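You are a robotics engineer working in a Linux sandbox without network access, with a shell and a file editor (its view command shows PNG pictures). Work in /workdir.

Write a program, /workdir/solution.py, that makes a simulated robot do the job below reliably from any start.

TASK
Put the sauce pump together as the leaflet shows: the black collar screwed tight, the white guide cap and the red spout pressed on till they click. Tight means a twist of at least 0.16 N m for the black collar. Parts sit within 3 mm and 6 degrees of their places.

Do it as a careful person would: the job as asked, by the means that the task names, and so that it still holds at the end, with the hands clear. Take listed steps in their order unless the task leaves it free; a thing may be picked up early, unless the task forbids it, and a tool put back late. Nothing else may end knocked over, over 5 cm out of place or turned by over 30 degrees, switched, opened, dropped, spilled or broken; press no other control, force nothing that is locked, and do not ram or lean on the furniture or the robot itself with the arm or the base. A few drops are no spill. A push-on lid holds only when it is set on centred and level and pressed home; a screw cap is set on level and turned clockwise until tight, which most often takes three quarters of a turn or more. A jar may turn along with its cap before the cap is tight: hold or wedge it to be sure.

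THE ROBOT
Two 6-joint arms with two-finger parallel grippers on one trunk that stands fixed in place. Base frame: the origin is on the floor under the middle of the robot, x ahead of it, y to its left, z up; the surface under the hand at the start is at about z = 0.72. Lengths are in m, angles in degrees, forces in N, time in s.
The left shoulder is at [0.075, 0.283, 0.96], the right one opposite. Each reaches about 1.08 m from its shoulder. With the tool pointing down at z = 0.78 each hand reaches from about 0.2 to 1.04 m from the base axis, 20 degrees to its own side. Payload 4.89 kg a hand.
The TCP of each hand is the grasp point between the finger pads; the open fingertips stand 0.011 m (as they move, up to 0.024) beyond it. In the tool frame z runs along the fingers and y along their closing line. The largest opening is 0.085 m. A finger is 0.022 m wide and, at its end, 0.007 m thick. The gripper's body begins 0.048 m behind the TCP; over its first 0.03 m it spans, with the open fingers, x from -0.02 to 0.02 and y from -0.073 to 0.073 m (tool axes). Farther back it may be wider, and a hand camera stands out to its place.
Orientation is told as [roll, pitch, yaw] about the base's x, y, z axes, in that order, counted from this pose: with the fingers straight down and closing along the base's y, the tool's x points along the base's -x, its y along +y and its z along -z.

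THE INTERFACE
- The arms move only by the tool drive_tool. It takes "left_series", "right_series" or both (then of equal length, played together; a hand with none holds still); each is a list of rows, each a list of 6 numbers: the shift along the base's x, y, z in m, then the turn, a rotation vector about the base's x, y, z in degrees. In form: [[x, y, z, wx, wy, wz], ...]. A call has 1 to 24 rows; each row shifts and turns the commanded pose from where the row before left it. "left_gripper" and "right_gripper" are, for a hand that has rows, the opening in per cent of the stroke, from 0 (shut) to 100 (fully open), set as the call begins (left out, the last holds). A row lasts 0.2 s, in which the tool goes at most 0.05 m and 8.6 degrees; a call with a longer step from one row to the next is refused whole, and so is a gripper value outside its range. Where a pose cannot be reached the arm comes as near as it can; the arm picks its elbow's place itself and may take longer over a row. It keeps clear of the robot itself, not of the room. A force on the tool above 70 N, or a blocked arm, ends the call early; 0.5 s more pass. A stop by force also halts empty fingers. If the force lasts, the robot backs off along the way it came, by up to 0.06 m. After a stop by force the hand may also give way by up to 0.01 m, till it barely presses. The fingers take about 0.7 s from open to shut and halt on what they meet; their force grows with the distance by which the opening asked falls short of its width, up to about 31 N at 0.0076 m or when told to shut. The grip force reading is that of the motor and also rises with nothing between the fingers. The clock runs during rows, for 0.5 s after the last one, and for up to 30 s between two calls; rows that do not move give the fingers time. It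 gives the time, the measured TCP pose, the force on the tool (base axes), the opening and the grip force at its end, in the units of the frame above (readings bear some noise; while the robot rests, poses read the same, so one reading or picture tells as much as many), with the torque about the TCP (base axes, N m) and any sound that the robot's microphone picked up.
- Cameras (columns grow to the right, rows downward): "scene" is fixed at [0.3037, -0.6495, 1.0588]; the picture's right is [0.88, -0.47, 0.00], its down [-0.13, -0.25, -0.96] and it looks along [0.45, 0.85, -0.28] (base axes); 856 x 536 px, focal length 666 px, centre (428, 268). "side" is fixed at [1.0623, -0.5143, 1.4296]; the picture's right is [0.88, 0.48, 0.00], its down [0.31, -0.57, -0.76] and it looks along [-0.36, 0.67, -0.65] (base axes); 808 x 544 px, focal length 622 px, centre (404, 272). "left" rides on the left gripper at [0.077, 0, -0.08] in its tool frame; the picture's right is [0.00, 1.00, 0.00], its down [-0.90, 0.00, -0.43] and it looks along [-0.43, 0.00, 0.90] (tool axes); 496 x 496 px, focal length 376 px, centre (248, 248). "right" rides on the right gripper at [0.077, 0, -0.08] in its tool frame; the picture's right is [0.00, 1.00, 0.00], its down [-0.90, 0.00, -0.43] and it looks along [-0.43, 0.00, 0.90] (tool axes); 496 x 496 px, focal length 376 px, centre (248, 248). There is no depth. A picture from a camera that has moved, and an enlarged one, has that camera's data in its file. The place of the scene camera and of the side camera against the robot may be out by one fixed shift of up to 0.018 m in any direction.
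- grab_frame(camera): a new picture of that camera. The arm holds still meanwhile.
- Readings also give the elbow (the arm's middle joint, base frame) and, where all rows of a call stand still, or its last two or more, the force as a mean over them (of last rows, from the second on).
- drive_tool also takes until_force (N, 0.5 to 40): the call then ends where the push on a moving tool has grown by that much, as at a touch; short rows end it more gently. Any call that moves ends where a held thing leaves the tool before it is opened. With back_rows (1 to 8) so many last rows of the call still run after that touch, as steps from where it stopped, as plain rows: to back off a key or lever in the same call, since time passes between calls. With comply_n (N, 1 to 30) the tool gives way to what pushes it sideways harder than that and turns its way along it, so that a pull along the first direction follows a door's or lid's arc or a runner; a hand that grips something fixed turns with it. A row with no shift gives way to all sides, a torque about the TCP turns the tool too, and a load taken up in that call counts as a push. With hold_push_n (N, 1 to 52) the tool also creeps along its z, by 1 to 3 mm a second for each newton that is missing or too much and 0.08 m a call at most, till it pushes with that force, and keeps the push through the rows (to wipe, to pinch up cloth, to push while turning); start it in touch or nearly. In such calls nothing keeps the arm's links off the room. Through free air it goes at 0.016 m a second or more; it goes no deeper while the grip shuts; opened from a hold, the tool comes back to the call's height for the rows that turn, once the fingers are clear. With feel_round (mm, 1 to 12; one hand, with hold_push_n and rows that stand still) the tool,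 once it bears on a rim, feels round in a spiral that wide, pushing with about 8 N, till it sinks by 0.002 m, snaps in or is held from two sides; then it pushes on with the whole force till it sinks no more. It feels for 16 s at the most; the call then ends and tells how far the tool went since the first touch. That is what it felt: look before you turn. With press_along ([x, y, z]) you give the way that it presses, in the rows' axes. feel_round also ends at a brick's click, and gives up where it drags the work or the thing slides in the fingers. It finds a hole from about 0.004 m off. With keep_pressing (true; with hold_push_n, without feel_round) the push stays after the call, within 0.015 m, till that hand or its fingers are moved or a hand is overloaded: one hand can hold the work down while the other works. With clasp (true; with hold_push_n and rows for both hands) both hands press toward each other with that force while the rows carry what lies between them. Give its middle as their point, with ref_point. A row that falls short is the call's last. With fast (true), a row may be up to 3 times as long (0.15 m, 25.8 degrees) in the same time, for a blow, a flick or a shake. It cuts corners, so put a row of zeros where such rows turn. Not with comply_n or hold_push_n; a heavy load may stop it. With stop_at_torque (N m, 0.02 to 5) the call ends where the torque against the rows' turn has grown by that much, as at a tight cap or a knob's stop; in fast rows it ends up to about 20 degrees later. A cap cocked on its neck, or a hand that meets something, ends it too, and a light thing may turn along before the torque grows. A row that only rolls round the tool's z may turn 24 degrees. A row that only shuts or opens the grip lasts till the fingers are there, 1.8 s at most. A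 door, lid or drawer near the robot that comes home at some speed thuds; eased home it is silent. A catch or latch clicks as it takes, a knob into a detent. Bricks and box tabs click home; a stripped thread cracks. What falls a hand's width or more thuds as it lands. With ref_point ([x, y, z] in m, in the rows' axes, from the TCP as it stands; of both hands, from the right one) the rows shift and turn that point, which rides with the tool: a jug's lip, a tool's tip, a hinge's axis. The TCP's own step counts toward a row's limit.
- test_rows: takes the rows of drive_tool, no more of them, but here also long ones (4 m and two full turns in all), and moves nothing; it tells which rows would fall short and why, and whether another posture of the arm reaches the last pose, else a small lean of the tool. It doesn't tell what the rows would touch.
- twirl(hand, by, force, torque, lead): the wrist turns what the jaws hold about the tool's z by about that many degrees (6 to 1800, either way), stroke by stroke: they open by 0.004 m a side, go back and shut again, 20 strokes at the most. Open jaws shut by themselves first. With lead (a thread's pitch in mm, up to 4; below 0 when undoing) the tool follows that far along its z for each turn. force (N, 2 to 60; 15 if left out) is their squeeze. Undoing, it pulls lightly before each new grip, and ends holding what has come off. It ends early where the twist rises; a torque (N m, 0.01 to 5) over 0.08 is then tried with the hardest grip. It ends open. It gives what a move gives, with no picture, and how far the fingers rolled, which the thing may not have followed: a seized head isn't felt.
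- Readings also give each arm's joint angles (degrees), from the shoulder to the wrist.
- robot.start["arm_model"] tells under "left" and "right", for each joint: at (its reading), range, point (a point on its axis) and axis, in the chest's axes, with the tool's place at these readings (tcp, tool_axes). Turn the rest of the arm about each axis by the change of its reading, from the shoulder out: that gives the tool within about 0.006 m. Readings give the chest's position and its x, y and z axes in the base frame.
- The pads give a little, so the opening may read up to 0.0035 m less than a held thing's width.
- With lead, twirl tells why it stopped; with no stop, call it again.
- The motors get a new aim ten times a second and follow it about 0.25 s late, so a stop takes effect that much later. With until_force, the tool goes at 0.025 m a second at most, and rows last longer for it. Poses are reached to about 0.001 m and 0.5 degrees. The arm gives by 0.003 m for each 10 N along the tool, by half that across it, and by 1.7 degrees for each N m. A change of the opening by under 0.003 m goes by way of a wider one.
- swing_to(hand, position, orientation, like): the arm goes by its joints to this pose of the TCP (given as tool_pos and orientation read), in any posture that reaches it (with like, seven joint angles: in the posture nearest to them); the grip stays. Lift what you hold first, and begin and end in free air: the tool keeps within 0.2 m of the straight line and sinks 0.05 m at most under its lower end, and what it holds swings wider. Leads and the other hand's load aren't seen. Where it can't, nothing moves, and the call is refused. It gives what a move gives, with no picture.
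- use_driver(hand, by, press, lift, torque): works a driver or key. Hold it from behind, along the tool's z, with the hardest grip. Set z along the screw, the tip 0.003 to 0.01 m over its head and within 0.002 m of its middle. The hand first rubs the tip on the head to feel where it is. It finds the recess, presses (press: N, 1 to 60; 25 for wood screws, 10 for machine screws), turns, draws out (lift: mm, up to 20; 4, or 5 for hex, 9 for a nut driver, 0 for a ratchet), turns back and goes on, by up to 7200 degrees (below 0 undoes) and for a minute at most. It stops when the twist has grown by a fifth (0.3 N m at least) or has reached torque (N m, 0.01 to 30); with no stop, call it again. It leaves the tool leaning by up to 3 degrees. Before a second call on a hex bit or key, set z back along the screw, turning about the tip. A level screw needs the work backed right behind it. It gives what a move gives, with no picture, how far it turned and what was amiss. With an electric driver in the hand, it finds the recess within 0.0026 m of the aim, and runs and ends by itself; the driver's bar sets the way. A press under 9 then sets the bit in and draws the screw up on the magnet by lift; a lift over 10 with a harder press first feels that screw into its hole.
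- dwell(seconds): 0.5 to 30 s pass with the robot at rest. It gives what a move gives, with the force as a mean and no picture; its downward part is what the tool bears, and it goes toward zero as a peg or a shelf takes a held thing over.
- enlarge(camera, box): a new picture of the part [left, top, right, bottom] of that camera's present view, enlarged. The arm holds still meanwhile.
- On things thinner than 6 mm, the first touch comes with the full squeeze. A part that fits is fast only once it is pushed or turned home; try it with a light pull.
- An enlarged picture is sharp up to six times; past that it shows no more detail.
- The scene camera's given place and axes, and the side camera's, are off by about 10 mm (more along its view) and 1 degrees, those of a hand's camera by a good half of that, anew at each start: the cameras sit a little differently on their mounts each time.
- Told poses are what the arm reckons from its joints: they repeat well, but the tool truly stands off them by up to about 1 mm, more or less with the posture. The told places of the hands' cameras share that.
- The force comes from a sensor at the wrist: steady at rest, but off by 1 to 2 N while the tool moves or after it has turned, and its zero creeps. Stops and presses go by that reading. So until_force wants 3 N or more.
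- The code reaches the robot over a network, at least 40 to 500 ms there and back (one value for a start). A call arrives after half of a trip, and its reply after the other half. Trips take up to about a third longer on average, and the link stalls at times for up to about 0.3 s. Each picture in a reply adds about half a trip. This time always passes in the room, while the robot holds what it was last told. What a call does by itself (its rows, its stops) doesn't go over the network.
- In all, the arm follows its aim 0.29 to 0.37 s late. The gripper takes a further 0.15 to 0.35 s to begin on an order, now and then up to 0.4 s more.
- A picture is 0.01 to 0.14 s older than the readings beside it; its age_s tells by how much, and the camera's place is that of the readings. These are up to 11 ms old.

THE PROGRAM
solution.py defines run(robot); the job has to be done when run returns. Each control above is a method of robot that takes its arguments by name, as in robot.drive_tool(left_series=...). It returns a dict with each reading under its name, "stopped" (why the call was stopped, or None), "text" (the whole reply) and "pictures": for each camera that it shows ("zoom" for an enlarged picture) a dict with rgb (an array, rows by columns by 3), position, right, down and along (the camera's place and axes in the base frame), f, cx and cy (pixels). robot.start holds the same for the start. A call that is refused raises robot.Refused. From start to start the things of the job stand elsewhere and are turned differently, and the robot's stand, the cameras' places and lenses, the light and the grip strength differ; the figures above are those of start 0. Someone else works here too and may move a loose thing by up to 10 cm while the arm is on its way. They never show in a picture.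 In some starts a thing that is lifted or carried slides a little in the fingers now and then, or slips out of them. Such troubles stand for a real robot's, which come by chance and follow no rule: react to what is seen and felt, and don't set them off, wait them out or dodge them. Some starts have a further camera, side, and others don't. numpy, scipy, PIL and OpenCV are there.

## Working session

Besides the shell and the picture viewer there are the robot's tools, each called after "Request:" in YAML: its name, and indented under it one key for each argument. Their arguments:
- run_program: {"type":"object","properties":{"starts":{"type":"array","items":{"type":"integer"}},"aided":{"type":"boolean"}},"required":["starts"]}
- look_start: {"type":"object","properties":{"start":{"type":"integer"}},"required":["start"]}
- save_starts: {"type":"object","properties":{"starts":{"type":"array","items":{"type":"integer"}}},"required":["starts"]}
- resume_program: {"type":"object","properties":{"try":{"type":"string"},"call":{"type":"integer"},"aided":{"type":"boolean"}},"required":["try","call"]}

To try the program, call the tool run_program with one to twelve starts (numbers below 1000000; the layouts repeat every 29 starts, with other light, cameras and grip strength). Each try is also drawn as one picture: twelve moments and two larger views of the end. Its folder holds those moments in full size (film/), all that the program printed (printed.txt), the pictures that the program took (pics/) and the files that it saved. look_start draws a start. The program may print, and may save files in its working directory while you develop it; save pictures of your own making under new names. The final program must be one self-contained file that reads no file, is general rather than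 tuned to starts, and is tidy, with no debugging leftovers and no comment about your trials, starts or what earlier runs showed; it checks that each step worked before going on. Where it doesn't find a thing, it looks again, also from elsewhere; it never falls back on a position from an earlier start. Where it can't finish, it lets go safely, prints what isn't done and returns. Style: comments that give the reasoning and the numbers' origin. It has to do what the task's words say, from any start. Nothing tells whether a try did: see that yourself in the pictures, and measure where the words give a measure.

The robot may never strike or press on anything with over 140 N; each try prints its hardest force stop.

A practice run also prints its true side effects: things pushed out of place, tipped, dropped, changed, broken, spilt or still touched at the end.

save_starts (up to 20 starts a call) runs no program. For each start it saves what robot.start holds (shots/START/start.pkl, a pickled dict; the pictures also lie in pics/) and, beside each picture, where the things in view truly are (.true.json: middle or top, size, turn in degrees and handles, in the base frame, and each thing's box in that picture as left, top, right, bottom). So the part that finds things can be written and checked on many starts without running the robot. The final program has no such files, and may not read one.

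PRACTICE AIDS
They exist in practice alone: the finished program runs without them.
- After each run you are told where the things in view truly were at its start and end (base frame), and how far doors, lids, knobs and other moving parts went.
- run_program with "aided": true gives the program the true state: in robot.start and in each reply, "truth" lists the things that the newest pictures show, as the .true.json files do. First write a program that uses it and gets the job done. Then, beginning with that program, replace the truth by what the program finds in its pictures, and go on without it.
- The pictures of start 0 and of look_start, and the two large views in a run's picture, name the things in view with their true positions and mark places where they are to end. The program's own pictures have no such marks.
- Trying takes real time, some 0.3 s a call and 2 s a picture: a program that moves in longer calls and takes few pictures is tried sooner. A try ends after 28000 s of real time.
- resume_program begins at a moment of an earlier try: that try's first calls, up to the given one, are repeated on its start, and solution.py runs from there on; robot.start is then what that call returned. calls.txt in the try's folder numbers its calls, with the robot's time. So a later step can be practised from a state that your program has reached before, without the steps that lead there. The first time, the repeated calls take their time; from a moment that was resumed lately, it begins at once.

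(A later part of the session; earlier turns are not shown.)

```bash
cd /workdir; cat src/a_base.py src/b_solids.py src/c_views.py
```

```text
import contextlib
from typing import NamedTuple

import cv2
import numpy as np
from scipy import ndimage
from scipy.spatial.transform import Rotation

UP = np.array([0.0, 0.0, 1.0])
TOOL_DOWN = np.diag([-1.0, 1.0, -1.0])      # the tool's axes at orientation [0, 0, 0]


# ---------------------------------------------------------------- geometry

def unit(v):
    v = np.asarray(v, float)
    return v / np.maximum(np.linalg.norm(v, axis=-1, keepdims=True), 1e-12)


def turn(axis, degrees):
    return Rotation.from_rotvec(unit(axis) * np.radians(degrees)).as_matrix()


def heading(degrees):
    return np.array([np.cos(np.radians(degrees)), np.sin(np.radians(degrees)), 0.0])


def bearing(v):
    return float(np.degrees(np.arctan2(v[1], v[0])))


def angle_between(a, b):
    return float(np.degrees(np.arccos(np.clip(unit(a) @ unit(b), -1, 1))))


def wrap(degrees, period=360.0):
    return (degrees + period / 2) % period - period / 2


def align(a, b):
    """The least rotation that takes direction a to direction b."""
    axis = np.cross(a, b)
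    if np.linalg.norm(axis) < 1e-9:
        axis = np.cross(a, [1.0, 0.01, 0.0])
    return turn(axis, angle_between(a, b))


def frame(rotation=np.eye(3), origin=(0, 0, 0)):
    pose = np.eye(4)
    pose[:3, :3], pose[:3, 3] = rotation, origin
    return pose


def inverse(pose):
    return frame(pose[:3, :3].T, -pose[:3, :3].T @ pose[:3, 3])


def apply(pose, points):
    return np.asarray(points, float) @ pose[:3, :3].T + pose[:3, 3]


def shifted(pose, shift):
    return frame(pose[:3, :3], pose[:3, 3] + shift)


def nudged(pose, step):
    """The pose shifted by step[:3] and turned by step[3:] (radians), both in its own axes."""
    return pose @ frame(Rotation.from_rotvec(step[3:]).as_matrix(), step[:3])


def difference(a, b):
    """The row (shift, rotation vector in degrees) that leads from pose a to pose b."""
    spin = Rotation.from_matrix(b[:3, :3] @ a[:3, :3].T).as_rotvec(degrees=True)
    return np.r_[b[:3, 3] - a[:3, 3], spin]


# ---------------------------------------------------------------- the arms

class Kinematics:
    """Forward and inverse kinematics of one arm, from robot.start["arm_model"]."""

    JOINTS = [0, 1, 3, 4, 5, 6]             # the third of the seven readings is a dummy

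    def __init__(self, start, hand):
        model = start["arm_model"][hand]
        chest = frame(np.array(start["chest axes"]).T, start["chest position"])
        self.home = np.array(model["at"])[self.JOINTS]
        self.range = np.array(model["range"])[self.JOINTS]
        self.points = apply(chest, model["point"])[self.JOINTS]
        self.axes = unit(np.array(model["axis"]) @ chest[:3, :3].T)[self.JOINTS]
        self.tool = chest @ frame(Rotation.from_matrix(np.array(model["tool_axes"]).T).as_matrix(),
                                  model["tcp"])
        p, a = self.points, self.axes
        self.base = p[0]
        wrist = p[5] + a[5] * ((p[4] - p[5]) @ a[5])        # where the last two axes cross
        self.hand_length = np.linalg.norm(wrist - self.tool[:3, 3])
        self.wrist_length = (wrist - p[4]) @ a[4]
        self.offset = (wrist - self.base) @ a[1]
        self.links = [self._in_plane(p[2] - p[1], a[1]), self._in_plane(p[3] - p[2], a[1])]

    @staticmethod
    def _in_plane(v, normal):
        return v - normal * (v @ normal)

    @staticmethod
    def _angle(a, b, axis):
        """Signed angles in degrees from a to b about axis (all broadcast)."""
        along = np.sum(a * axis, -1) * np.sum(b * axis, -1)
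        return np.degrees(np.arctan2(np.sum(np.cross(a, b) * axis, -1), np.sum(a * b, -1) - along))

    def link_poses(self, q):
        """How each link has moved from the start, for joint sets q (n by 6): n by 6 by 4 by 4."""
        q = np.atleast_2d(q)
        moved, out = np.tile(np.eye(4), (len(q), 1, 1)), []
        for j in range(6):
            step = np.tile(np.eye(4), (len(q), 1, 1))
            step[:, :3, :3] = Rotation.from_rotvec(
                np.radians(q[:, j] - self.home[j])[:, None] * self.axes[j]).as_matrix()
            step[:, :3, 3] = self.points[j] - step[:, :3, :3] @ self.points[j]
            moved = moved @ step
            out.append(moved)
        return np.stack(out, 1)

    def forward(self, q):
        return self.link_poses(q)[:, 5] @ self.tool

    def solve(self, poses):
        """Joints (n by 6, NaN where out of reach) for tool poses, in the start's kind of posture."""
        poses = np.asarray(poses).reshape(-1, 4, 4)
        a, z = self.axes, poses[:, :3, 2]
        wrist = poses[:, :3, 3] - self.hand_length * z
        reach = wrist - self.base
        with np.errstate(invalid="ignore"):
            azimuth = (np.arctan2(reach[:, 1], reach[:, 0])
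                       - np.arcsin(self.offset / np.hypot(reach[:, 0], reach[:, 1])))
            out = np.stack([np.cos(azimuth), np.sin(azimuth), 0 * azimuth], 1)
            side = np.cross(UP, out)
            axis5 = unit(np.cross(z, side)) * np.sign(np.cross(self.tool[:3, 2], a[1]) @ a[4])
            span = wrist - self.wrist_length * axis5 - self.base
            r, h = np.sum(span * out, 1), span[:, 2]
            upper, fore = (np.linalg.norm(link) for link in self.links)
            bend = np.arccos((r * r + h * h - upper ** 2 - fore ** 2) / (2 * upper * fore))
            lean = np.arctan2(r, h) - np.arctan2(fore * np.sin(bend), upper + fore * np.cos(bend))
        change = np.zeros((len(poses), 6))
        change[:, 0] = self._angle(a[1], side, a[0])
        change[:, 1] = np.degrees(lean) - self._angle(UP, self.links[0], a[1])
        change[:, 2] = np.degrees(bend) - self._angle(self.links[0], self.links[1], a[1])
        pitch = self._angle(UP, axis5, side) - self._angle(UP, a[4], a[1])
        change[:, 3] = (pitch - change[:, 1] - change[:, 2]) * np.sign(a[3] @ a[1])
        change[:, 4] = self._angle(side, z, axis5) - self._angle(a[1], self.tool[:3, 2], a[4])
        change[:, 5] = ((self._angle(axis5, poses[:, :3, 0], z) - self._angle(a[4], self.tool[:3, 0], self.tool[:3, 2]))
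                        * np.sign(a[5] @ self.tool[:3, 2]))
        middle = self.range.mean(1)
        return middle + wrap(self.home + change - middle)

    def margin(self, q):
        """Degrees left to the nearest joint limit or singular posture; negative if there are none."""
        q = np.atleast_2d(q)
        room = np.minimum(q - self.range[:, 0], self.range[:, 1] - q).min(1)
        # The arm is singular with the elbow straight and with the fifth joint at 0 or 180 degrees.
        room = np.minimum(room, np.minimum(q[:, 2] - 8, np.minimum(q[:, 4], 180 - q[:, 4]) - 15))
        return np.nan_to_num(room, nan=-1.0)


# ---------------------------------------------------------------- shapes

class Tube:
    """A tube or cylinder about the z axis of its own frame."""

    def __init__(self, radius, z0, z1, bore=0.0, at=np.eye(4)):
        self.radius, self.z0, self.z1, self.bore, self.at = radius, z0, z1, bore, at
        self.middle = apply(at, [0, 0, (z0 + z1) / 2])
        self.extent = np.hypot(radius, (z1 - z0) / 2)

    def distance(self, points):
        p = apply(inverse(self.at), points)
        r = np.hypot(p[..., 0], p[..., 1])
        across = np.maximum(r - self.radius, self.bore - r) if self.bore else r - self.radius
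        along = np.maximum(self.z0 - p[..., 2], p[..., 2] - self.z1)
        return np.hypot(np.maximum(across, 0), np.maximum(along, 0)) + np.minimum(np.maximum(across, along), 0)

    def hides(self, points, eye, grow):
        p = apply(inverse(self.at), points)
        ray = apply(inverse(self.at), eye) - p + 1e-12
        t = np.sort([(self.z0 - grow - p[:, 2]) / ray[:, 2], (self.z1 + grow - p[:, 2]) / ray[:, 2]], 0)
        t0, t1 = np.maximum(t[0], 0), np.minimum(t[1], 1)
        nearest = np.clip(-np.sum(p[:, :2] * ray[:, :2], 1) / np.sum(ray[:, :2] ** 2, 1), t0, t1)
        r0, r1, least = (np.linalg.norm(p[:, :2] + s[:, None] * ray[:, :2], axis=1) for s in (t0, t1, nearest))
        return (t0 < t1) & (least < self.radius + grow) & (np.maximum(r0, r1) > (self.bore - grow) * (self.bore > 0))

    def corners(self):
        return apply(self.at, np.vstack([circle(self.radius, z, 24)[0] for z in (self.z0, self.z1)]))


class Box:
    """A box between two corners in its own frame."""

    def __init__(self, low, high, at=np.eye(4)):
        self.half = np.abs(np.subtract(high, low)) / 2
        self.at = at @ frame(origin=np.add(low, high) / 2)
        self.middle, self.extent = self.at[:3, 3], np.linalg.norm(self.half)

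    def distance(self, points):
        d = np.abs(apply(inverse(self.at), points)) - self.half
        return np.linalg.norm(np.maximum(d, 0), axis=-1) + np.minimum(d.max(-1), 0)

    def hides(self, points, eye, grow):
        p = apply(inverse(self.at), points)
        ray = apply(inverse(self.at), eye) - p + 1e-12
        t = np.sort([(-self.half - grow - p) / ray, (self.half + grow - p) / ray], 0)
        return np.maximum(t[0].max(1), 0) < np.minimum(t[1].min(1), 1)

    def corners(self):
        return apply(self.at, (np.indices((2, 2, 2)).reshape(3, 8).T * 2 - 1) * self.half)


def circle(radius, z, count, centre=(0, 0)):
    """Points and tangents of a level circle."""
    a = (np.arange(count) + 0.5) * 2 * np.pi / count
    return (np.c_[centre[0] + radius * np.cos(a), centre[1] + radius * np.sin(a), np.full(count, z)],
            np.c_[-np.sin(a), np.cos(a), np.zeros(count)])


def segment(a, b, count):
    a, b = np.asarray(a, float), np.asarray(b, float)
    return a + np.outer((np.arange(count) + 0.5) / count, b - a), np.tile(unit(b - a), (count, 1))


def rectangle(x0, x1, y0, y1, z):
    corners = [(x0, y0, z), (x1, y0, z), (x1, y1, z), (x0, y1, z)]
    return list(zip(corners, corners[1:] + corners[:1]))


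class Shape:
    """A rigid thing: solids that take up room, and the edges that a camera sees of it.

    circles are (radius, z) or (radius, z, centre); lines are (a, b); rods are (a, b, radius) and
    show as two outlines."""

    def __init__(self, solids, circles=(), lines=(), rods=()):
        self.solids, self.circles, self.lines, self.rods = solids, circles, lines, rods
        corners = np.vstack([s.corners() for s in solids])
        self.corners = corners
        self.middle = (corners.min(0) + corners.max(0)) / 2
        self.extent = np.linalg.norm(corners - self.middle, axis=1).max()

    def distance(self, points):
        return np.min([s.distance(points) for s in self.solids], 0)

    def hides(self, points, eye, grow=0.0):
        return np.any([s.hides(points, eye, grow) for s in self.solids], 0)

    def edges(self, eye, pitch):
        """Points and tangents, about pitch apart, of the edges that can be seen from eye."""
        def count(length):
            return int(np.ceil(length / pitch))

        found = [circle(c[0], c[1], max(12, count(2 * np.pi * c[0])), *c[2:]) for c in self.circles]
        found += [segment(a, b, count(np.linalg.norm(np.subtract(a, b)))) for a, b in self.lines]
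        for a, b, radius in self.rods:
            axis = unit(np.subtract(b, a))
            out = eye - a - axis * ((eye - a) @ axis)
            sine = radius / np.linalg.norm(out)
            for side in (-1, 1) if sine < 0.9 else ():
                shift = radius * (sine * unit(out) + side * np.sqrt(1 - sine ** 2) * np.cross(axis, unit(out)))
                found.append(segment(a + shift, b + shift, count(np.linalg.norm(np.subtract(a, b)))))
        points, tangents = (np.vstack(part) for part in zip(*found))
        seen = ~self.hides(points, eye, -0.0003)
        return points[seen], tangents[seen]


class Ball(Shape):
    def __init__(self, radius):
        super().__init__([Tube(0.94 * radius, 0.06 * radius, 1.94 * radius)])
        self.radius = radius

    def edges(self, eye, pitch):
        points, tangents = circle(self.radius, 0, max(16, int(2 * np.pi * self.radius / pitch)))
        facing = align(UP, eye - self.middle).T
        return points @ facing + self.middle, tangents @ facing


# ---------------------------------------------------------------- pictures

# The hand cameras' nominal place in the tool frame: its columns are right, down and along.
MOUNT = frame(np.array([[0, 1, 0], [-0.9026, 0, -0.4305], [-0.4305, 0, 0.9026]]).T, [0.077, 0, -0.08])
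PICTURE, FOCAL = 496, 376.0


def look_up(image, uv):
    """The image's values at pixel places uv (any shape by 2); zero outside of it."""
    flat = (uv.reshape(-1, 2) - 0.5).astype(np.float32)
    padded = np.resize(flat, (-(-len(flat) // 1024) or 1, 1024, 2))
    values = cv2.remap(image, padded, None, cv2.INTER_LINEAR)
    return values.reshape(-1, *image.shape[2:])[:len(flat)].reshape(uv.shape[:-1] + image.shape[2:])


class Camera:
    """A hand camera with its tool at some pose, and what on the hand stands in its way."""

    def __init__(self, tool, mount, blockers, f=FOCAL, centre=(PICTURE / 2, PICTURE / 2), size=(PICTURE, PICTURE)):
        self.tool, self.pose = tool, tool @ mount
        self.eye = self.pose[:3, 3]
        self.f, self.centre, self.size = f, np.array(centre), np.array(size)
        self.blockers = [(shape, tool @ at) for shape, at in blockers]

    def project(self, points):
        p = apply(inverse(self.pose), points)
        return self.centre + self.f * p[..., :2] / np.maximum(p[..., 2:], 1e-3)

    def scale(self, point):
        """Pixels to the metre at this point."""
        return self.f / max((point - self.eye) @ self.pose[:3, 2], 0.02)

    def sees(self, points, others=(), border=3):
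        """Which points lie in the picture and behind none of the others, (shape, pose) each."""
        uv = self.project(points)
        seen = np.all((uv > border) & (uv < self.size - border), -1)
        ways = unit(points - self.eye)
        for grow, things in ((0.002, self.blockers), (-0.0003, others)):
            for shape, pose in things:
                middle = apply(pose, shape.middle) - self.eye
                near = seen & (middle @ middle - (ways @ middle) ** 2 < (shape.extent + 0.002) ** 2)
                if near.any():
                    back = inverse(pose)
                    seen[near] = ~shape.hides(apply(back, points[near]), apply(back, self.eye), grow)
        return seen

    def outline(self, shape, pose, pixels, others=()):
        """A shape's visible edge points, some pixels apart: in its frame, and their picture normals."""
        pitch = pixels / self.scale(apply(pose, shape.middle))
        points, tangents = shape.edges(apply(inverse(pose), self.eye), pitch)
        way = self.project(apply(pose, points + 1e-4 * tangents)) - self.project(apply(pose, points))
        seen = self.sees(apply(pose, points), others)
        return points[seen], unit(way[seen])[:, ::-1] * [1, -1]


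class View(Camera):
    """One picture of a hand camera."""

    def __init__(self, picture, mount, blockers=()):
        axes = Rotation.from_matrix(np.array([picture[k] for k in ("right", "down", "along")]).T).as_matrix()
        self.rgb = picture["rgb"]
        super().__init__(frame(axes, picture["position"]) @ inverse(MOUNT), mount, blockers,
                         picture["f"], (picture["cx"], picture["cy"]), self.rgb.shape[1::-1])
        self.smooth = cv2.GaussianBlur(self.rgb.astype(np.float32) + 25, (0, 0), 0.9)
        self._grain = {}

    def grain(self, blur):
        """How clearly, and which way, an edge runs at each pixel: cosine and sine of twice its angle."""
        blur = round(blur * 2) / 2
        if blur not in self._grain:
            dx, dy = (cv2.Sobel(np.log(self.smooth), -1, *d, scale=1 / 8) for d in ((1, 0), (0, 1)))
            xx, yy, xy = (dx * dx).sum(2), (dy * dy).sum(2), (dx * dy).sum(2)
            field = np.dstack([xx - yy, 2 * xy]) / (xx + yy + 0.04 ** 2)[..., None]
            self._grain[blur] = cv2.GaussianBlur(field, (0, 0), blur) if blur else field
        return self._grain[blur]

    def edge_match(self, uv, normals, blur=0.0):
        """From -1 to 1: how well the picture's edges at uv agree with these normals."""
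        double = np.c_[normals[:, 0] ** 2 - normals[:, 1] ** 2, 2 * normals[:, 0] * normals[:, 1]]
        return np.sum(look_up(self.grain(blur), uv) * double, -1)

    def find_edges(self, uv, normals, reach):
        """For each point, the offset along its normal to the likeliest edge nearby, and its clearness."""
        steps = np.arange(-int(reach) - 3, int(reach) + 4)
        along = uv[:, None, None] + steps[None, :, None, None] * normals[:, None, None]
        along = along + np.array([-1.5, 0, 1.5])[:, None] * (normals[:, ::-1] * [1, -1])[:, None, None]
        colours = look_up(self.smooth, np.clip(along, 0.5, self.size - 0.5)).mean(2)
        slope = np.linalg.norm(colours[:, 2:] - colours[:, :-2], axis=2)
        before, here, after = slope[:, :-2], slope[:, 1:-1], slope[:, 2:]
        # Contrast is taken in log brightness, which makes edges alike in light and in shade.
        contrast = np.linalg.norm(np.log(colours[:, 3:-1] / colours[:, 1:-3]), axis=2) / 2
        clear = contrast ** 2 / (contrast ** 2 + 0.04 ** 2) * ((here >= before) & (here > after))
        offset = steps[2:-2] + 0.5 * (before - after) / np.minimum(before - 2 * here + after, -1e-9)
        best = np.argmax(clear * contrast ** 0.3 * np.exp(-np.clip(offset / reach, -9, 9) ** 2), 1)
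        rows = np.arange(len(uv))
        return np.clip(offset[rows, best], -reach - 2, reach + 2), clear[rows, best]


def fit_pose(shape, pose, views, freedom, reach, others=(), expected=None):
    """Moves a shape until its edges lie on those of the pictures.

    freedom holds the standard deviations of the three shifts (m) and three turns (degrees) about
    the expected pose, in the shape's axes; reach is how far (m) edges are first sought.
    Returns the pose and the share of the shape's visible edges that the pictures bear out."""
    expected = pose if expected is None else expected
    stiffness = 1 / np.maximum(np.r_[freedom[:3], np.radians(freedom[3:])], 1e-7)
    share = 0.0
    for shrink in (1, 1, 0.7, 0.5, 0.35, 0.25, 0.15, 0.1):
        slopes, offsets, weights, widths = [], [], [], []
        for view in views:
            points, normals = view.outline(shape, pose, 4, others)
            if len(points) < 4:
                continue
            uv = view.project(apply(pose, points))
            pixels = max(reach * shrink * view.scale(apply(pose, shape.middle)), 1.8)
            offset, clear = view.find_edges(uv, normals, pixels)
            moved = [view.project(apply(nudged(pose, step), points)) for step in np.eye(6) * 1e-5]
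            slopes.append(np.sum((np.array(moved) - uv) * normals, 2).T / 1e-5)
            offsets.append(offset)
            weights.append(clear)
            widths.append(np.full(len(uv), pixels / 2.5))
        if not slopes:
            return pose, 0.0
        slope, offset, clear, width = (np.concatenate(x) for x in (slopes, offsets, weights, widths))
        gap = inverse(pose) @ expected
        pull = np.r_[gap[:3, 3], Rotation.from_matrix(gap[:3, :3]).as_rotvec()]
        step = np.zeros(6)
        for _ in range(4):
            # Neighbouring edge points err alike, so each counts as a measurement of only 3 pixels.
            weight = clear / (1 + ((offset - slope @ step) / width) ** 2) ** 2 / np.maximum(width, 3) ** 2
            step = np.linalg.solve(slope.T @ (slope * weight[:, None]) + np.diag(stiffness ** 2),
                                   slope.T @ (offset * weight) + stiffness ** 2 * pull)
        pose = nudged(pose, step)
        share = float(np.mean(clear * (np.abs(offset - slope @ step) < np.maximum(width * 1.5, 1.2))))
    return pose, share


def lattice(step, x, y, z=0.0):
    """Shifts on a grid of this step, out to x, y and z either way."""
    ticks = [np.arange(-int(half / step + 1e-6), int(half / step + 1e-6) + 1) * step for half in (x, y, z)]
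    return np.stack(np.meshgrid(*ticks, indexing="ij"), -1).reshape(-1, 3)


def match_shifts(shape, pose, shifts, views, step, others=()):
    """How well the shape's edges match the pictures at each shift of a grid with this step."""
    total, count = np.zeros(len(shifts)), 1e-9
    for view in views:
        scale = view.scale(apply(pose, shape.middle))
        points, normals = view.outline(shape, pose, max(4, scale * shape.extent / 12), others)
        if len(points):
            blur = 0.35 * step * scale
            uv = view.project(apply(pose, points)[None] + shifts[:, None])
            total += view.edge_match(uv, normals, blur).sum(1) * np.hypot(1, blur / 2)
            count += len(points)
    return total / count


def best_apart(scores, places, apart, count):
    """Indices of the best scores whose places lie apart from each other."""
    scores, chosen = np.array(scores, float), []
    while len(chosen) < count and np.isfinite(scores).any():
        chosen.append(int(np.argmax(scores)))
        scores[np.linalg.norm(places - places[chosen[-1]], axis=1) < apart] = -np.inf
    return chosen


def match_mirror(ball, pose, shifts, view, others):
    """How well a picture correlates with a mirror ball at each shift. The ball's rim mirrors what it
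    rests on and hardly shows; its top mirrors the grey ceiling and the lamps."""
    centre = apply(pose, ball.middle)
    way, disc = unit(view.eye - centre), lattice(0.2, 1.5, 1.5)
    disc = disc[np.linalg.norm(disc, axis=1) < 1.5] @ align(UP, way).T
    disc = disc[view.sees(centre + ball.radius * (disc + way), others)]
    if len(disc) < 80:      # under half of it is in view
        return np.full(len(shifts), np.nan)
    bulge = np.sqrt(np.maximum(1 - np.sum(disc ** 2, 1), 0))
    rise = np.where(bulge > 0, 2 * bulge * (disc[:, 2] + bulge * way[2]) - way[2], -1)      # of the mirrored ray
    logs = np.log(look_up(view.smooth, np.clip(view.project(centre + ball.radius * disc + shifts[:, None]), 1, view.size - 1)))
    total = 0
    for weight, seen, expected in ((0.6, logs.min(2) - logs.max(2), np.clip(2 * rise + 0.2, 0, 1)),      # greyness
                                   (0.4, logs.min(2), np.maximum(rise, 0) ** 2)):                         # whiteness
        seen = seen - seen.mean(1, keepdims=True)
        total += weight * (seen @ unit(expected - expected.mean())) / np.sqrt(np.sum(seen ** 2 + 0.05 ** 2, 1))
    return total


def fit_ball(ball, pose, views, span, others):
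    """The pose of the ball as it rests within this span (m), and how well it matches."""
    for step in (span / 7, span / 28):
        shifts = lattice(step, 7 * step, 7 * step)
        shifts[:, 2] = level_under(pose[:3, 3] + shifts, others, 0.003) - pose[2, 3]
        matches = [match_mirror(ball, pose, shifts, view, others) for view in views]
        matches = [match for match in matches if np.isfinite(match[0])]
        if not matches:
            return pose, 0.0
        scores = np.mean(matches, 0)
        best = np.argmax(scores + 0.7 * match_shifts(ball, pose, shifts, views, step, others))
        pose = shifted(pose, shifts[best])
    return pose, float(scores[best])


def level_under(points, things, grow=0.0):
    """The height of the table at these places, or of a board or the pot's foot plate if that is there."""
    points = np.c_[points[:, :2], np.full(len(points), TABLE + PLATE / 2)]
    plates = [shape.distance(apply(inverse(pose), points)) for shape, pose in things if shape in PLATES]
    return TABLE + PLATE * (np.min(plates + [np.ones(len(points))], 0) < grow)


def fit_widely(shape, pose, views, freedom, span, others, count=3):
    """fit_pose from this pose and the likeliest few others, out to this span (m) and as far as the turns are free."""
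    if isinstance(shape, Ball) and pose[2, 3] < TABLE + 1.5 * PLATE:       # in the fingers, its rim shows well
        return [fit_ball(shape, pose, views, span, others)]
    step = span / 5
    shifts = lattice(step, span, span, min(freedom[2], span) * 2 / 3)
    angle = min(np.degrees(2.5 * step / shape.extent), 12)
    turns = [np.eye(3)] + [turn(axis, sign * angle) for axis, free in zip(np.eye(3), freedom[3:]) if free > angle / 3
                           for sign in (-1, 1)]
    starts = np.array([pose @ frame(rotation, shape.middle - rotation @ shape.middle) for rotation in turns])
    scores = np.concatenate([match_shifts(shape, start, shifts, views, step, others) for start in starts])
    starts = np.repeat(starts, len(shifts), 0)
    starts[:, :3, 3] += np.tile(shifts, (len(turns), 1))
    places = (starts[:, :3, :] @ np.c_[shape.middle + np.eye(3) * shape.extent, np.ones(3)].T).reshape(-1, 9)
    return [fit_pose(shape, start, views, freedom, max(1.3 * step, 0.0012), others, pose)
            for start in [pose, *starts[best_apart(scores, places, 4 * step, count)]]]


def pad_edges():
    """The straight edges of the wide open finger pads, in the tool frame (measured on zoomed pictures)."""
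    one = [((0.011, 0.0491, 0.005), (0.011, 0.0491, -0.025)), ((0.011, 0.0441, 0.005), (0.011, 0.0441, -0.025)),
           ((-0.011, 0.0426, 0.005), (-0.011, 0.0426, -0.025)), ((-0.005, 0.0426, 0.0113), (0.005, 0.0426, 0.0113)),
           ((0.0095, 0.0435, 0.00987), (0.0095, 0.048, 0.00987)), ((0.011, 0.0446, -0.02615), (0.011, 0.048, -0.02615))]
    return Shape([Box((0, 0, 0), (1e-3, 1e-3, 1e-3))], lines=one + [np.multiply(line, (1, -1, 1)) for line in one])


def measure_mount(pictures):
    """Where a hand camera truly sits on its tool, from pictures of its open fingers, and how sure that is."""
    views = [View(picture, MOUNT) for picture in pictures]
    for view in views:
        view.pose, view.eye = MOUNT, MOUNT[:3, 3]
    pads, shifts, fits = pad_edges(), lattice(0.002, 0.022, 0.022, 0.022), []
    for k in best_apart(match_shifts(pads, np.eye(4), shifts, views, 0.002), shifts, 0.003, 12):
        near = shifts[k] + lattice(0.0005, 0.002, 0.002, 0.002)
        start = frame(origin=near[np.argmax(match_shifts(pads, np.eye(4), near, views, 0.0005))])
        fits.append(fit_pose(pads, start, views, [0.01] * 3 + [1] * 3, 0.001))
        if fits[-1][1] > 0.9:
            break
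    pose, share = max(fits, key=lambda fit: fit[1])
    return inverse(pose) @ MOUNT, share
```

```bash
cd /workdir; cat src/d_parts.py src/e_arm.py src/f_plan.py
```

```text
# ---------------------------------------------------------------- the things
# All sizes were measured on enlarged pictures. A thing's origin is the middle of its foot, z is up
# as it is fitted, and x points from the pot's axis to the cup's seat and along the spout.

def washer(radius, height, hole, chamfer, depth):
    return Shape([Tube(radius, 0, height - depth, hole), Tube(radius, 0, height, chamfer)],
                 [(radius, height), (chamfer, height), (hole, height - depth), (radius, 0), (chamfer, 0)],
                 rods=[(UP * 0, UP * height, radius)])


def board(half_x, half_y, pegs):
    """A green board with pegs, (x, y, radius, bore, height) each."""
    return Shape([Box((-half_x, -half_y, 0), (half_x, half_y, 0.008))]
                 + [Tube(radius, 0, height, bore, frame(origin=(x, y, 0))) for x, y, radius, bore, height in pegs],
                 [(r, height, (x, y)) for x, y, radius, bore, height in pegs for r in (radius, bore) if r],
                 rectangle(-half_x, half_x, -half_y, half_y, 0.008))


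def leaflet():
    """A sheet that leans back by 30 degrees on a stand; its origin is the middle of its front edge."""
    slope = frame(turn([1, 0, 0], 60))
    return Shape([Box((-0.2105, 0, -0.003), (0.2105, 0.305, 0), slope), Box((-0.2105, 0.01, 0), (0.2105, 0.193, 0.002)),
                  Box((-0.2105, 0.15, 0), (0.2105, 0.18, 0.24))],
                 lines=[apply(slope, line) for line in rectangle(-0.2105, 0.2105, 0.001, 0.305, 0)])


TABLE = 0.72
PLATE = 0.008       # the thickness of the boards and of the pot's foot plate
SHAPES = {
    "leaflet": leaflet(),
    "parts board": board(0.1095, 0.1497, [(0.0656, -0.1065, 0.009, 0.006, 0.0123), (0, 0.1054, 0.0172, 0.0132, 0.018),
                                          (-0.065, 0.1053, 0.0083, 0, 0.028)]),
    "lid board": board(0.0997, 0.1497, [(0.0447, 0.0808, 0.0207, 0.0168, 0.0327)]),
    "pot": Shape([Box((-0.06, s * 0.057, 0), (0.06, s * 0.06, 0.105)) for s in (-1, 1)]
                 + [Box((s * 0.057, -0.06, 0), (s * 0.06, 0.06, 0.105)) for s in (-1, 1)]
                 + [Box((-0.068, -0.072, 0), (0.148, 0.072, 0.008)),
                    Tube(0.0303, 0, 0.013, 0.027, frame(origin=(0.109, 0, 0)))],
                 [(0.0303, 0.013, (0.109, 0)), (0.027, 0.013, (0.109, 0))],
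                 rectangle(-0.06, 0.06, -0.06, 0.06, 0.105) + rectangle(-0.057, 0.057, -0.057, 0.057, 0.105)
                 + rectangle(-0.068, 0.148, -0.072, 0.072, 0.008)
                 + [((x, y, 0.01), (x, y, 0.105)) for x in (-0.06, 0.06) for y in (-0.06, 0.06)]),
    "lid": Shape([Box((-0.062, -0.062, 0.0086), (0.062, 0.062, 0.0106)), Box((-0.056, -0.056, 0), (0.056, 0.056, 0.009)),
                  Tube(0.021, 0.01, 0.0267, 0.0166), Tube(0.021, 0.01, 0.029, 0.0178)],
                 [(0.021, 0.029), (0.0178, 0.029), (0.0166, 0.0267), (0.021, 0.0106)],
                 rectangle(-0.062, 0.062, -0.062, 0.062, 0.0106), [(UP * 0.0106, UP * 0.029, 0.021)]),
    "barrel": Shape([Tube(0.016, 0.0045, 0.125, 0.0129), Tube(0.016, 0.0045, 0.126, 0.0136), Tube(0.012, 0, 0.006),
                     Tube(0.0205, 0.102, 0.105, 0.015)],
                    [(0.016, 0.126), (0.0136, 0.126), (0.0129, 0.125), (0.0205, 0.105), (0.0205, 0.102),
                     (0.016, 0.0045), (0.016, 0.105)],
                    rods=[(UP * 0.0045, UP * 0.102, 0.016), (UP * 0.105, UP * 0.126, 0.016)]),
    "collar": Shape([Tube(0.0262, 0, 0.017, 0.0165), Tube(0.0262, 0, 0.018, 0.0175)],
                    [(0.0261, 0.018), (0.0175, 0.018), (0.0165, 0.017), (0.0264, 0.0005), (0.0175, 0)],
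                    rods=[(UP * 0, UP * 0.018, 0.0264)]),
    "ball": Ball(0.008),
    "spring": Shape([Tube(0.0117, 0.0015, 0.0817, 0.0097), Tube(0.0108, 0, 0.002, 0.0106), Tube(0.0108, 0.08, 0.0835, 0.0106)],
                    [(0.0117, 0.0014), (0.0117, 0.0819), (0.0096, 0.0815)], rods=[(UP * 0.0014, UP * 0.0819, 0.0116)]),
    "piston": Shape([Tube(0.0125, 0.002, 0.014), Tube(0.005, 0, 0.0705), Tube(0.0033, 0, 0.082)],
                    [(0.0125, 0.014), (0.0125, 0.002), (0.005, 0.014), (0.005, 0.0705), (0.0023, 0.083)],
                    rods=[(UP * 0.002, UP * 0.014, 0.0125), (UP * 0.014, UP * 0.0705, 0.005),
                          (UP * 0.0705, UP * 0.082, 0.0033)]),
    "cap": washer(0.0195, 0.013, 0.0054, 0.007, 0.0016),
    "ring": washer(0.012, 0.014, 0.0055, 0.0065, 0.001),
    "cup": Shape([Tube(0.0255, 0.0015, 0.03, 0.0224), Tube(0.024, 0, 0.003)],
                 [(0.02543, 0.03), (0.02234, 0.03), (0.0254, 0.0015), (0.0224, 0.003)],
                 rods=[(UP * 0.0015, UP * 0.03, 0.0255)]),
    "spout": Shape([Tube(0.019, 0, 0.0224), Tube(0.015, 0, 0.0266), Box((0.02, -0.0035, 0.012), (0.112, 0.0035, 0.0185)),
                    Tube(0.004, 0, 0.015, at=frame(origin=(0.112, 0, 0)))],
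                   [(0.019, 0.0224), (0.019, 0), (0.015, 0.0266)],
                   rods=[(UP * 0, UP * 0.0224, 0.0189), (np.array([0.02, 0, 0.0155]), np.array([0.108, 0, 0.0147]), 0.0048)]),
}
# What shows of the ball and of the spring when one looks down the barrel.
SUNK = {"ball": Shape([Tube(0.001, 0, 0.016)], [(0.008, 0.008)]),
        "spring": Shape([Tube(0.001, 0, 0.083)], [(0.0119, 0.082), (0.0098, 0.082)])}
PLATES = [SHAPES[name] for name in ("parts board", "lid board", "pot")]


class Step(NamedTuple):
    """How a part is held and where it goes. Heights are those of its foot over the pot's."""
    width: float        # between the fingers
    grips: tuple        # heights on the part at which to grip it; only the first serves for fitting it
    period: int         # degrees after which it looks the same again, 0 if it is round
    lean: int           # how far the hand may lean against its axis while fitting it
    mate: str           # what it has to line up with
    entry: float        # where it first meets the pump
    home: float         # where it belongs
    drop: float = 0     # how far it has to fall there, because the fingers cannot follow it into the barrel
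    across: float = 0   # how far from the pot's axis it belongs


ROD_TIP = 0.2
STEPS = {
    "lid": Step(0.042, (0.0226,), 90, 45, "pot", 0.105, 0.0964),
    "barrel": Step(0.032, (0.117, 0.07, 0.05), 0, 15, "lid", 0.1254, 0.0235),
    "collar": Step(0.053, (0.0095,), 0, 0, "barrel", 0.1495, 0.115),
    "ball": Step(0.016, (0.008,), 0, 30, "barrel", 0.1495, 0.03, drop=0.119),
    "spring": Step(0.0235, (0.065, 0.045), 0, 15, "barrel", 0.1495, 0.0315, drop=0.071),
    "piston": Step(0.010, (0.062, 0.035), 0, 15, "barrel", 0.1495, 0.1167),
    "cap": Step(0.039, (0.0075,), 0, 15, "barrel", ROD_TIP, 0.142),
    "ring": Step(0.024, (0.0075,), 0, 15, "cap", ROD_TIP, 0.155),
    "cup": Step(0.051, (0.021,), 0, 45, "pot", 0.013, 0.01, across=0.109),
    "spout": Step(0.038, (0.012,), 360, 15, "cap", ROD_TIP, 0.1875),
}
CLICKING = ("cap", "spout")
THREAD_START, THREAD_PITCH = 0.1236, 3      # the collar's height when it is set on, and mm to the turn
THREAD_TURN = 1030                          # degrees from there until it is tight
TIGHT = 0.25                                # N m: half as much again as the 0.16 asked for


# ---------------------------------------------------------------- one arm

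class Trouble(Exception):
    """Something did not go as it should; the step is begun again after a new look."""


class NoWay(Trouble):
    """An arm cannot get to a pose; nothing has moved."""


class Unseen(Trouble):
    """A picture does not show a thing where it should be."""


def fingertip(opening):
    """How far the fingertips stand beyond the TCP: they swing on 57.5 mm links, from 11 mm to 24 mm."""
    return np.sqrt(0.0575 ** 2 - (opening / 2 - 0.0057) ** 2) - 0.0327


def fingers(opening):
    """The fingers as they stand in the hand camera's way: (shape, pose in the tool frame) each."""
    w, tip = opening / 2, fingertip(opening)
    finger = Shape([Box((-x, w + y0, tip - z0), (x, w + y1, tip - z1))
                    for x, y0, y1, z0, z1 in ((0.0095, 0.002, 0.006, 0.0015, 0.04), (0.008, 0.005, 0.013, 0.012, 0.04),
                                              (0.012, 0.003, 0.032, 0.035, 0.08))])
    return [(finger, frame(turn(UP, angle))) for angle in (0, 180)]


def hand_balls(opening, closing=None):
    """The hand as balls (x, y, z, radius) in the tool frame, with what it sweeps in closing."""
    closing = opening if closing is None else closing
    w, tip = opening / 2, fingertip(closing)
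    half = [(x, y, tip - back, 0) for x in (-0.011, -0.004, 0.004, 0.011)
            for y in (closing / 2 + 0.002, w + 0.007) for back in (0, 0.006, 0.013, 0.022, 0.034)]
    half += [(x, w + 0.002, tip, 0) for x in (-0.011, 0, 0.011)]
    for s in (-1, 1):
        half += [(s * 0.003, w + 0.008, tip - 0.018, 0.005), (s * 0.002, w + 0.009, tip - 0.03, 0.007),
                 (s * 0.01, w + 0.008, tip - 0.045, 0.008), (s * 0.004, w + 0.024, tip - 0.051, 0.01),
                 (s * 0.006, 0.051 + 0.2 * w, -0.07, 0.014)]
    half += [(0, 0.015, -0.068, 0.02), (0, 0.035, -0.08, 0.02)]
    body = [(0, 0, -0.115, 0.043), (0, 0, -0.15, 0.045), (0, 0, -0.19, 0.05), (0, 0, -0.24, 0.06),
            (0.05, 0, -0.115, 0.025), (0.08, 0, -0.09, 0.027)]
    return np.vstack([half, np.multiply(half, (1, -1, 1, 1)), body])


def placed(poses, balls):
    """Balls given in the tool frame, at each of these tool poses."""
    centres = balls[:, :3] @ np.swapaxes(poses[..., :3, :3], -1, -2) + poses[..., None, :3, 3]
    return np.concatenate([centres, np.broadcast_to(balls[:, 3:], centres.shape[:-1] + (1,))], -1)


def between(a, b, share):
    row = difference(a, b) * share
    return frame(Rotation.from_rotvec(row[3:], degrees=True).as_matrix() @ a[:3, :3], a[:3, 3] + row[:3])


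def straight(a, b, step=0.045):
    """Poses from a (left out) to b, a row apart: at most this step and 8 degrees."""
    row = difference(a, b)
    count = int(np.ceil(max(np.linalg.norm(row[:3]) / step, np.linalg.norm(row[3:]) / 8, 0.1)))
    return [between(a, b, share) for share in np.arange(1, count + 1) / count]


class Arm:
    def __init__(self, robot, hand):
        self.robot, self.hand = robot, hand
        self.kinematics = Kinematics(robot.start, hand)
        self.mount, self.mount_share = MOUNT, 0.0
        self.load = None        # the name of the part in the fingers
        self.held = None        # and its pose in the tool frame
        self.heard = ""         # the sounds since this was last cleared
        self.note(robot.start)
        self.aim = self.pose    # the commanded pose

    def note(self, reply):
        def read(key):
            return np.array(reply[f"{self.hand}_{key}"])

        axes = Rotation.from_euler("xyz", read("orientation"), degrees=True).as_matrix() @ TOOL_DOWN
        self.pose = frame(axes, read("tool_pos"))
        self.joints = read("joint angles")[Kinematics.JOINTS]
        self.opening, self.force, self.torque = float(read("opening")), read("ft_force"), read("torque")
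        self.heard += str(reply.get("heard") or "")
        return reply

    def call(self, control, **arguments):
        try:
            return self.note(getattr(self.robot, control)(**arguments))
        except self.robot.Refused as refusal:
            self.aim = self.pose
            raise Trouble(f"{control} was refused: {refusal}") from refusal

    def follow(self, poses, opening=None, **options):
        """Goes through poses a row apart. Tells whether a stop that the options ask for came; other stops are trouble."""
        if opening is not None:
            options[f"{self.hand}_gripper"] = float(np.clip(opening / 0.085, 0, 1) * 100)
        for first in range(0, len(poses), 24):
            way = [self.aim] + poses[first:first + 24]
            options[f"{self.hand}_series"] = [difference(a, b).tolist() for a, b in zip(way, way[1:])]
            stopped = self.call("drive_tool", **options)["stopped"]
            # Rows count from the commanded pose, about which the joints stick and slip by half a
            # millimetre. Taking over only a fifth of each miss keeps that scatter out of the next move.
            miss = difference(way[-1], self.pose)
            lost = stopped or np.linalg.norm(miss[:3]) > 0.002 or np.linalg.norm(miss[3:]) > 0.5
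            self.aim = self.pose if lost else between(way[-1], self.pose, 0.2)
            if self.load and (self.opening < STEPS[self.load].width - 0.005 or "left the tool" in str(stopped)):
                name, self.load = self.load, None
                raise Trouble(f"the {name} slipped out of the fingers")
            if stopped and "as was asked" in stopped:
                return True
            if stopped:
                raise Trouble(f"the {self.hand} hand stopped: {stopped}")
        return False

    def move(self, goal, step=0.045, **options):
        return self.follow(straight(self.aim, goal, step), **options)

    def lift(self, way, step=0.015):
        self.move(shifted(self.aim, UP * way), step)

    def touch(self, goal, force=5, step=0.005, opening=None):
        """Goes slowly to the goal, and tells whether it met something on the way."""
        return self.move(goal, step, until_force=force, opening=opening)

    def open_to(self, opening):
        self.follow([self.aim], opening)

    def release(self, opening):
        self.load = None
        self.open_to(opening)

    def twirl(self, degrees):
        """Screws the held collar; tells how far the fingers rolled and whether it got tight. It ends open."""
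        self.load = None
        reply = self.call("twirl", hand=self.hand, by=degrees, force=25, torque=TIGHT, lead=THREAD_PITCH)
        self.aim = self.pose
        return abs(reply.get("fingers rolled", 0)), "torque asked for" in (reply["stopped"] or "")

    def preview(self, tool):
        """The camera as it would stand with the tool at this pose."""
        load = [(SHAPES[self.load], self.held)] if self.load else []
        return Camera(tool, self.mount, fingers(self.opening) + load)

    def look(self, around=None, margin=0.012):
        """A view of the hand's camera: all of it, or enlarged around some points."""
        blockers = fingers(self.opening)
        if around is None:
            blockers += [(SHAPES[self.load], self.held)] if self.load else []
            return View(self.robot.grab_frame(camera=self.hand)["pictures"][self.hand], self.mount, blockers)
        p = apply(inverse(self.pose @ self.mount), around)
        depth = np.maximum(p[:, 2:], 0.03)
        uv = np.clip(PICTURE / 2 + FOCAL * p[:, :2] / depth, 0, PICTURE)
        # An enlarged picture is sharp down to a sixth of the whole.
        side = int(np.clip(np.ptp(uv, axis=0).max() + 2 * FOCAL * margin / depth.mean(), PICTURE / 6 + 1, PICTURE))
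        left, top = (int(x) for x in np.clip((uv.max(0) + uv.min(0) - side) / 2, 0, PICTURE - side))
        reply = self.robot.enlarge(camera=self.hand, box=[left, top, left + side, top + side])
        return View(reply["pictures"]["zoom"], self.mount, blockers)

    def calibrate(self):
        """Finds the camera's true place on the hand from the wide open fingers; keeps the surest result."""
        half = PICTURE // 2
        mount, share = measure_mount([self.robot.enlarge(camera=self.hand, box=[left, half, left + half, PICTURE])
                                      ["pictures"]["zoom"] for left in (0, half)])
        if share > self.mount_share:
            self.mount, self.mount_share = mount, share

    def facing(self, position, lean=0, roll=0):
        """The tool pose at this position that leans away from the shoulder, with the camera rolled from that side."""
        outward = turn(UP, bearing(np.array(position) - self.kinematics.base))
        return frame(outward @ turn([0, 1, 0], -lean) @ turn(UP, roll) @ TOOL_DOWN, position)

    def joint_points(self, joints):
        """Where the shoulder, the elbow and the wrist's joints are (n by 5 by 3)."""
        moved = self.kinematics.link_poses(joints)[:, 1:]
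        return np.einsum("njab,jb->nja", moved[..., :3, :3], self.kinematics.points[1:]) + moved[..., :3, 3]

    def balls(self, poses, joints, hand):
        """The hand's balls at these tool poses, with more for the wrist and the forearm."""
        p = self.joint_points(joints)
        centres = np.stack([p[:, 2], p[:, 3], 0.25 * p[:, 1] + 0.75 * p[:, 2], 0.5 * p[:, 1] + 0.5 * p[:, 2]], 1)
        return np.concatenate([placed(poses, hand), np.dstack([centres, np.full(centres.shape[:2], 0.065)])], 1)

    def body(self, pose):
        """The arm with its tool at this pose, as a shape in the base frame for the other arm to keep clear of."""
        p = list(self.joint_points(self.kinematics.solve(pose))[0]) + [apply(pose, (0, 0, -0.01))]
        return Shape([Tube(0.08, -0.03, np.linalg.norm(b - a) + 0.03, at=frame(align(UP, b - a), a))
                      for a, b in zip(p, p[1:])] + [Tube(0.11, -0.13, -0.05, at=pose)])


# ---------------------------------------------------------------- planning

TRUNK = (Shape([Box((-0.3, -0.3, 0), (0.17, 0.3, 1.05))]), np.eye(4))
OVER_PARTS = TABLE + 0.15       # the tallest loose part, the barrel on a board, reaches 0.134
ROOM = 0.015                    # how far the arm keeps from things in passing
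HOVER = 0.06                    # how far back from a part the hand stands to look at it
TURNS = np.arange(0, 360, 15)


def clearance(balls, things):
    """The least gap between each set of balls (... by n by 4) and the table or the things, (shape, pose) each."""
    centres, radii = balls[..., :3], balls[..., 3]
    gaps = centres[..., 2] - TABLE - radii
    for shape, pose in things:
        near = np.linalg.norm(centres - apply(pose, shape.middle), axis=-1) - radii < shape.extent + 0.03
        if near.any():
            gaps[near] = np.minimum(gaps[near], shape.distance(apply(inverse(pose), centres[near])) - radii[near])
    return gaps.min(-1)


def load_balls(name, held):
    """A held part as balls in the tool frame."""
    shape = SHAPES[name]
    step = max(0.006, shape.extent / 8)
    points = shape.middle + lattice(step, *np.ptp(shape.corners, axis=0) / 2)
    points = np.vstack([points[shape.distance(points) < step / 2], shape.corners])
    return np.c_[apply(held, points), np.zeros(len(points))]


def route(arm, goal, things, opening):
    """Poses from where the arm is to the goal: up, across by its joints, and down, clear of the things."""
    kinematics = arm.kinematics
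    hand = hand_balls(max(opening, arm.opening), min(opening, arm.opening))
    if arm.load:
        hand = np.vstack([hand, load_balls(arm.load, arm.held)])

    def lowest(poses):
        balls = placed(poses, hand)
        return (balls[..., 2] - balls[..., 3]).min(-1)

    def gaps_along(stations):
        """The clearance every 12 mm of the way; none at all if the arm cannot go it."""
        poses = np.array(stations[:1] + [pose for a, b in zip(stations, stations[1:]) for pose in straight(a, b, 0.012)])
        joints = kinematics.solve(poses)
        if kinematics.margin(joints[1:]).min() < 0 or np.abs(np.diff(joints, axis=0)).max() > 30:
            return np.array([0, -np.inf])
        return clearance(arm.balls(poses, np.nan_to_num(joints), hand), things)

    def raised(pose, level):
        """The end of the roomiest way up to this level: it slants near tall things and at the end of the reach."""
        rise, best = max(0.001, level - lowest(pose)), (np.inf, None)
        for slant, angle in [(0, 0)] + [(slant, angle) for slant in (0.2, 0.5, 1) for angle in range(0, 360, 45)]:
            if best[0] > slant / 5:
                end = shifted(pose, rise * (UP + slant * heading(angle)))
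                gaps = gaps_along([pose, end])
                cost = slant / 5 + np.sum((np.maximum(ROOM - gaps[1:], 0) / ROOM) ** 2)
                if gaps.min() > min(gaps[0] - 0.0015, 0.003) and gaps[-1] > ROOM and cost < best[0]:
                    best = cost, end
        return best[1]

    gaps = gaps_along([arm.pose, goal])
    if np.linalg.norm(difference(arm.pose, goal)[:3]) < 0.15 and gaps.min() > min(gaps[0] - 0.002, gaps[-1] - 0.002, ROOM):
        return straight(arm.pose, goal)
    for level in OVER_PARTS + np.arange(0, 0.3, 0.03):
        a, b = raised(arm.pose, level), raised(goal, level)
        if a is not None and b is not None:
            fine = kinematics.forward(np.linspace(*kinematics.solve([a, b]), 200))
            rows = np.array([difference(p, q) for p, q in zip(fine, fine[1:])])
            used = np.cumsum(np.maximum(np.linalg.norm(rows[:, :3], axis=1) / 0.04, np.linalg.norm(rows[:, 3:], axis=1) / 7.2))
            across = [a] + list(fine[1:-1][np.diff(np.floor(used)) > 0]) + [b]
            if lowest(fine).min() > OVER_PARTS - 0.01 and gaps_along(across).min() > ROOM:
                stations = [arm.pose] + across + [goal]
                return [pose for p, q in zip(stations, stations[1:]) for pose in straight(p, q)]
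    raise NoWay(f"the {arm.hand} arm has no free way")


def holds(name):
    """The ways to hold a part, best first: a cost, whether it serves for fitting, and the part's pose in the tool."""
    step, found = STEPS[name], []
    for height in step.grips:
        for lean in (0, -15, 15, -30, 30, -45, 45, -60, 60, -90, 90):
            for depth in (0.014, 0.01, 0.0075, 0.0055, 0.004) + (0.0025,) * (abs(lean) >= 30):
                # A leaning hand reaches a low part only with the lower corner of its pads.
                aside = np.sign(lean) * 1.5 * max(0, 0.0075 - depth)
                contact = frame(turn([0, 1, 0], lean) @ TOOL_DOWN, (aside, 0, fingertip(step.width) - depth))
                found.append((abs(lean) / 15 + 150 * (0.014 - depth), height == step.grips[0] and abs(lean) <= step.lean,
                              contact @ frame(origin=-UP * height)))
    return sorted(found, key=lambda hold: hold[0])


def spun(pose, degrees):
    """The pose turned about its own z by each of these angles."""
    return np.array([pose @ frame(turn(UP, angle)) for angle in degrees])


def rate(arm, tools, shifts, hand, things, reserve=1.0):
    """The cost of each tool pose, infinite if it cannot be had, and its joints.

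    shifts (n by k by 3) lead from the poses to others on the way there, which have to be free too.
    The reserve is for what may yet turn out differently."""
    poses = np.repeat(tools[:, None], shifts.shape[1] + 1, 1)
    poses[:, 1:, :3, 3] += shifts
    joints = arm.kinematics.solve(poses).reshape(len(tools), -1, 6)
    margin = arm.kinematics.margin(joints.reshape(-1, 6)).reshape(len(tools), -1).min(1)
    costs, able = np.full(len(tools), np.inf), margin > 3 * reserve
    if able.any():
        balls = arm.balls(poses[able].reshape(-1, 4, 4), joints[able].reshape(-1, 6), hand)
        gaps = clearance(balls, things).reshape(able.sum(), -1)
        # The fingertips may end just over the surface; on the way there, 6 mm all round is ample.
        crowding = 600 * np.maximum(0.006 - gaps[:, 1:].min(1), 0)
        costs[able] = np.where(gaps.min(1) > 0.0012 * reserve, crowding + np.maximum(20 - margin[able], 0) / 10, np.inf)
    return costs, np.nan_to_num(joints[:, 0])


def rate_picks(arm, name, tools, pose, spare, things):
    """Rates tool poses for gripping a part, coming along the fingers with them this much wider than it."""
    width = STEPS[name].width
    hand = hand_balls(width + spare, width)
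    shifts = -tools[:, None, :3, 2] * np.array([0.004, 0.015, 0.035, HOVER, 0])[:, None]
    shifts[:, -1] = UP * 0.02
    costs, joints = rate(arm, tools, shifts, hand, things)
    # The pads must meet nothing on the part that is wider than the place where they grip it.
    pad = np.c_[lattice(0.0022, 0.011, 0, 0.018) + (0, width / 2 + 0.002, fingertip(width) - 0.018), np.zeros(187)]
    if np.isfinite(costs).any():
        costs[clearance(placed(tools, np.vstack([hand, pad, pad * (1, -1, 1, 1)])), [(SHAPES[name], pose)]) < 0.0008] = np.inf
    return costs, joints


def rate_places(arm, name, tools, rise, things, reserve=1.0):
    """Rates tool poses for letting go of a part, coming straight down from this far above."""
    width = STEPS[name].width
    shifts = np.tile(np.outer([0.004, 0.02, rise / 2, rise], UP), (len(tools), 1, 1))
    return rate(arm, tools, shifts, hand_balls(width + 0.01, width), things, reserve)


def effort(a, b):
    """The cost of going from one set of joints to another."""
    return np.abs(a - b).max(-1) / 240
```

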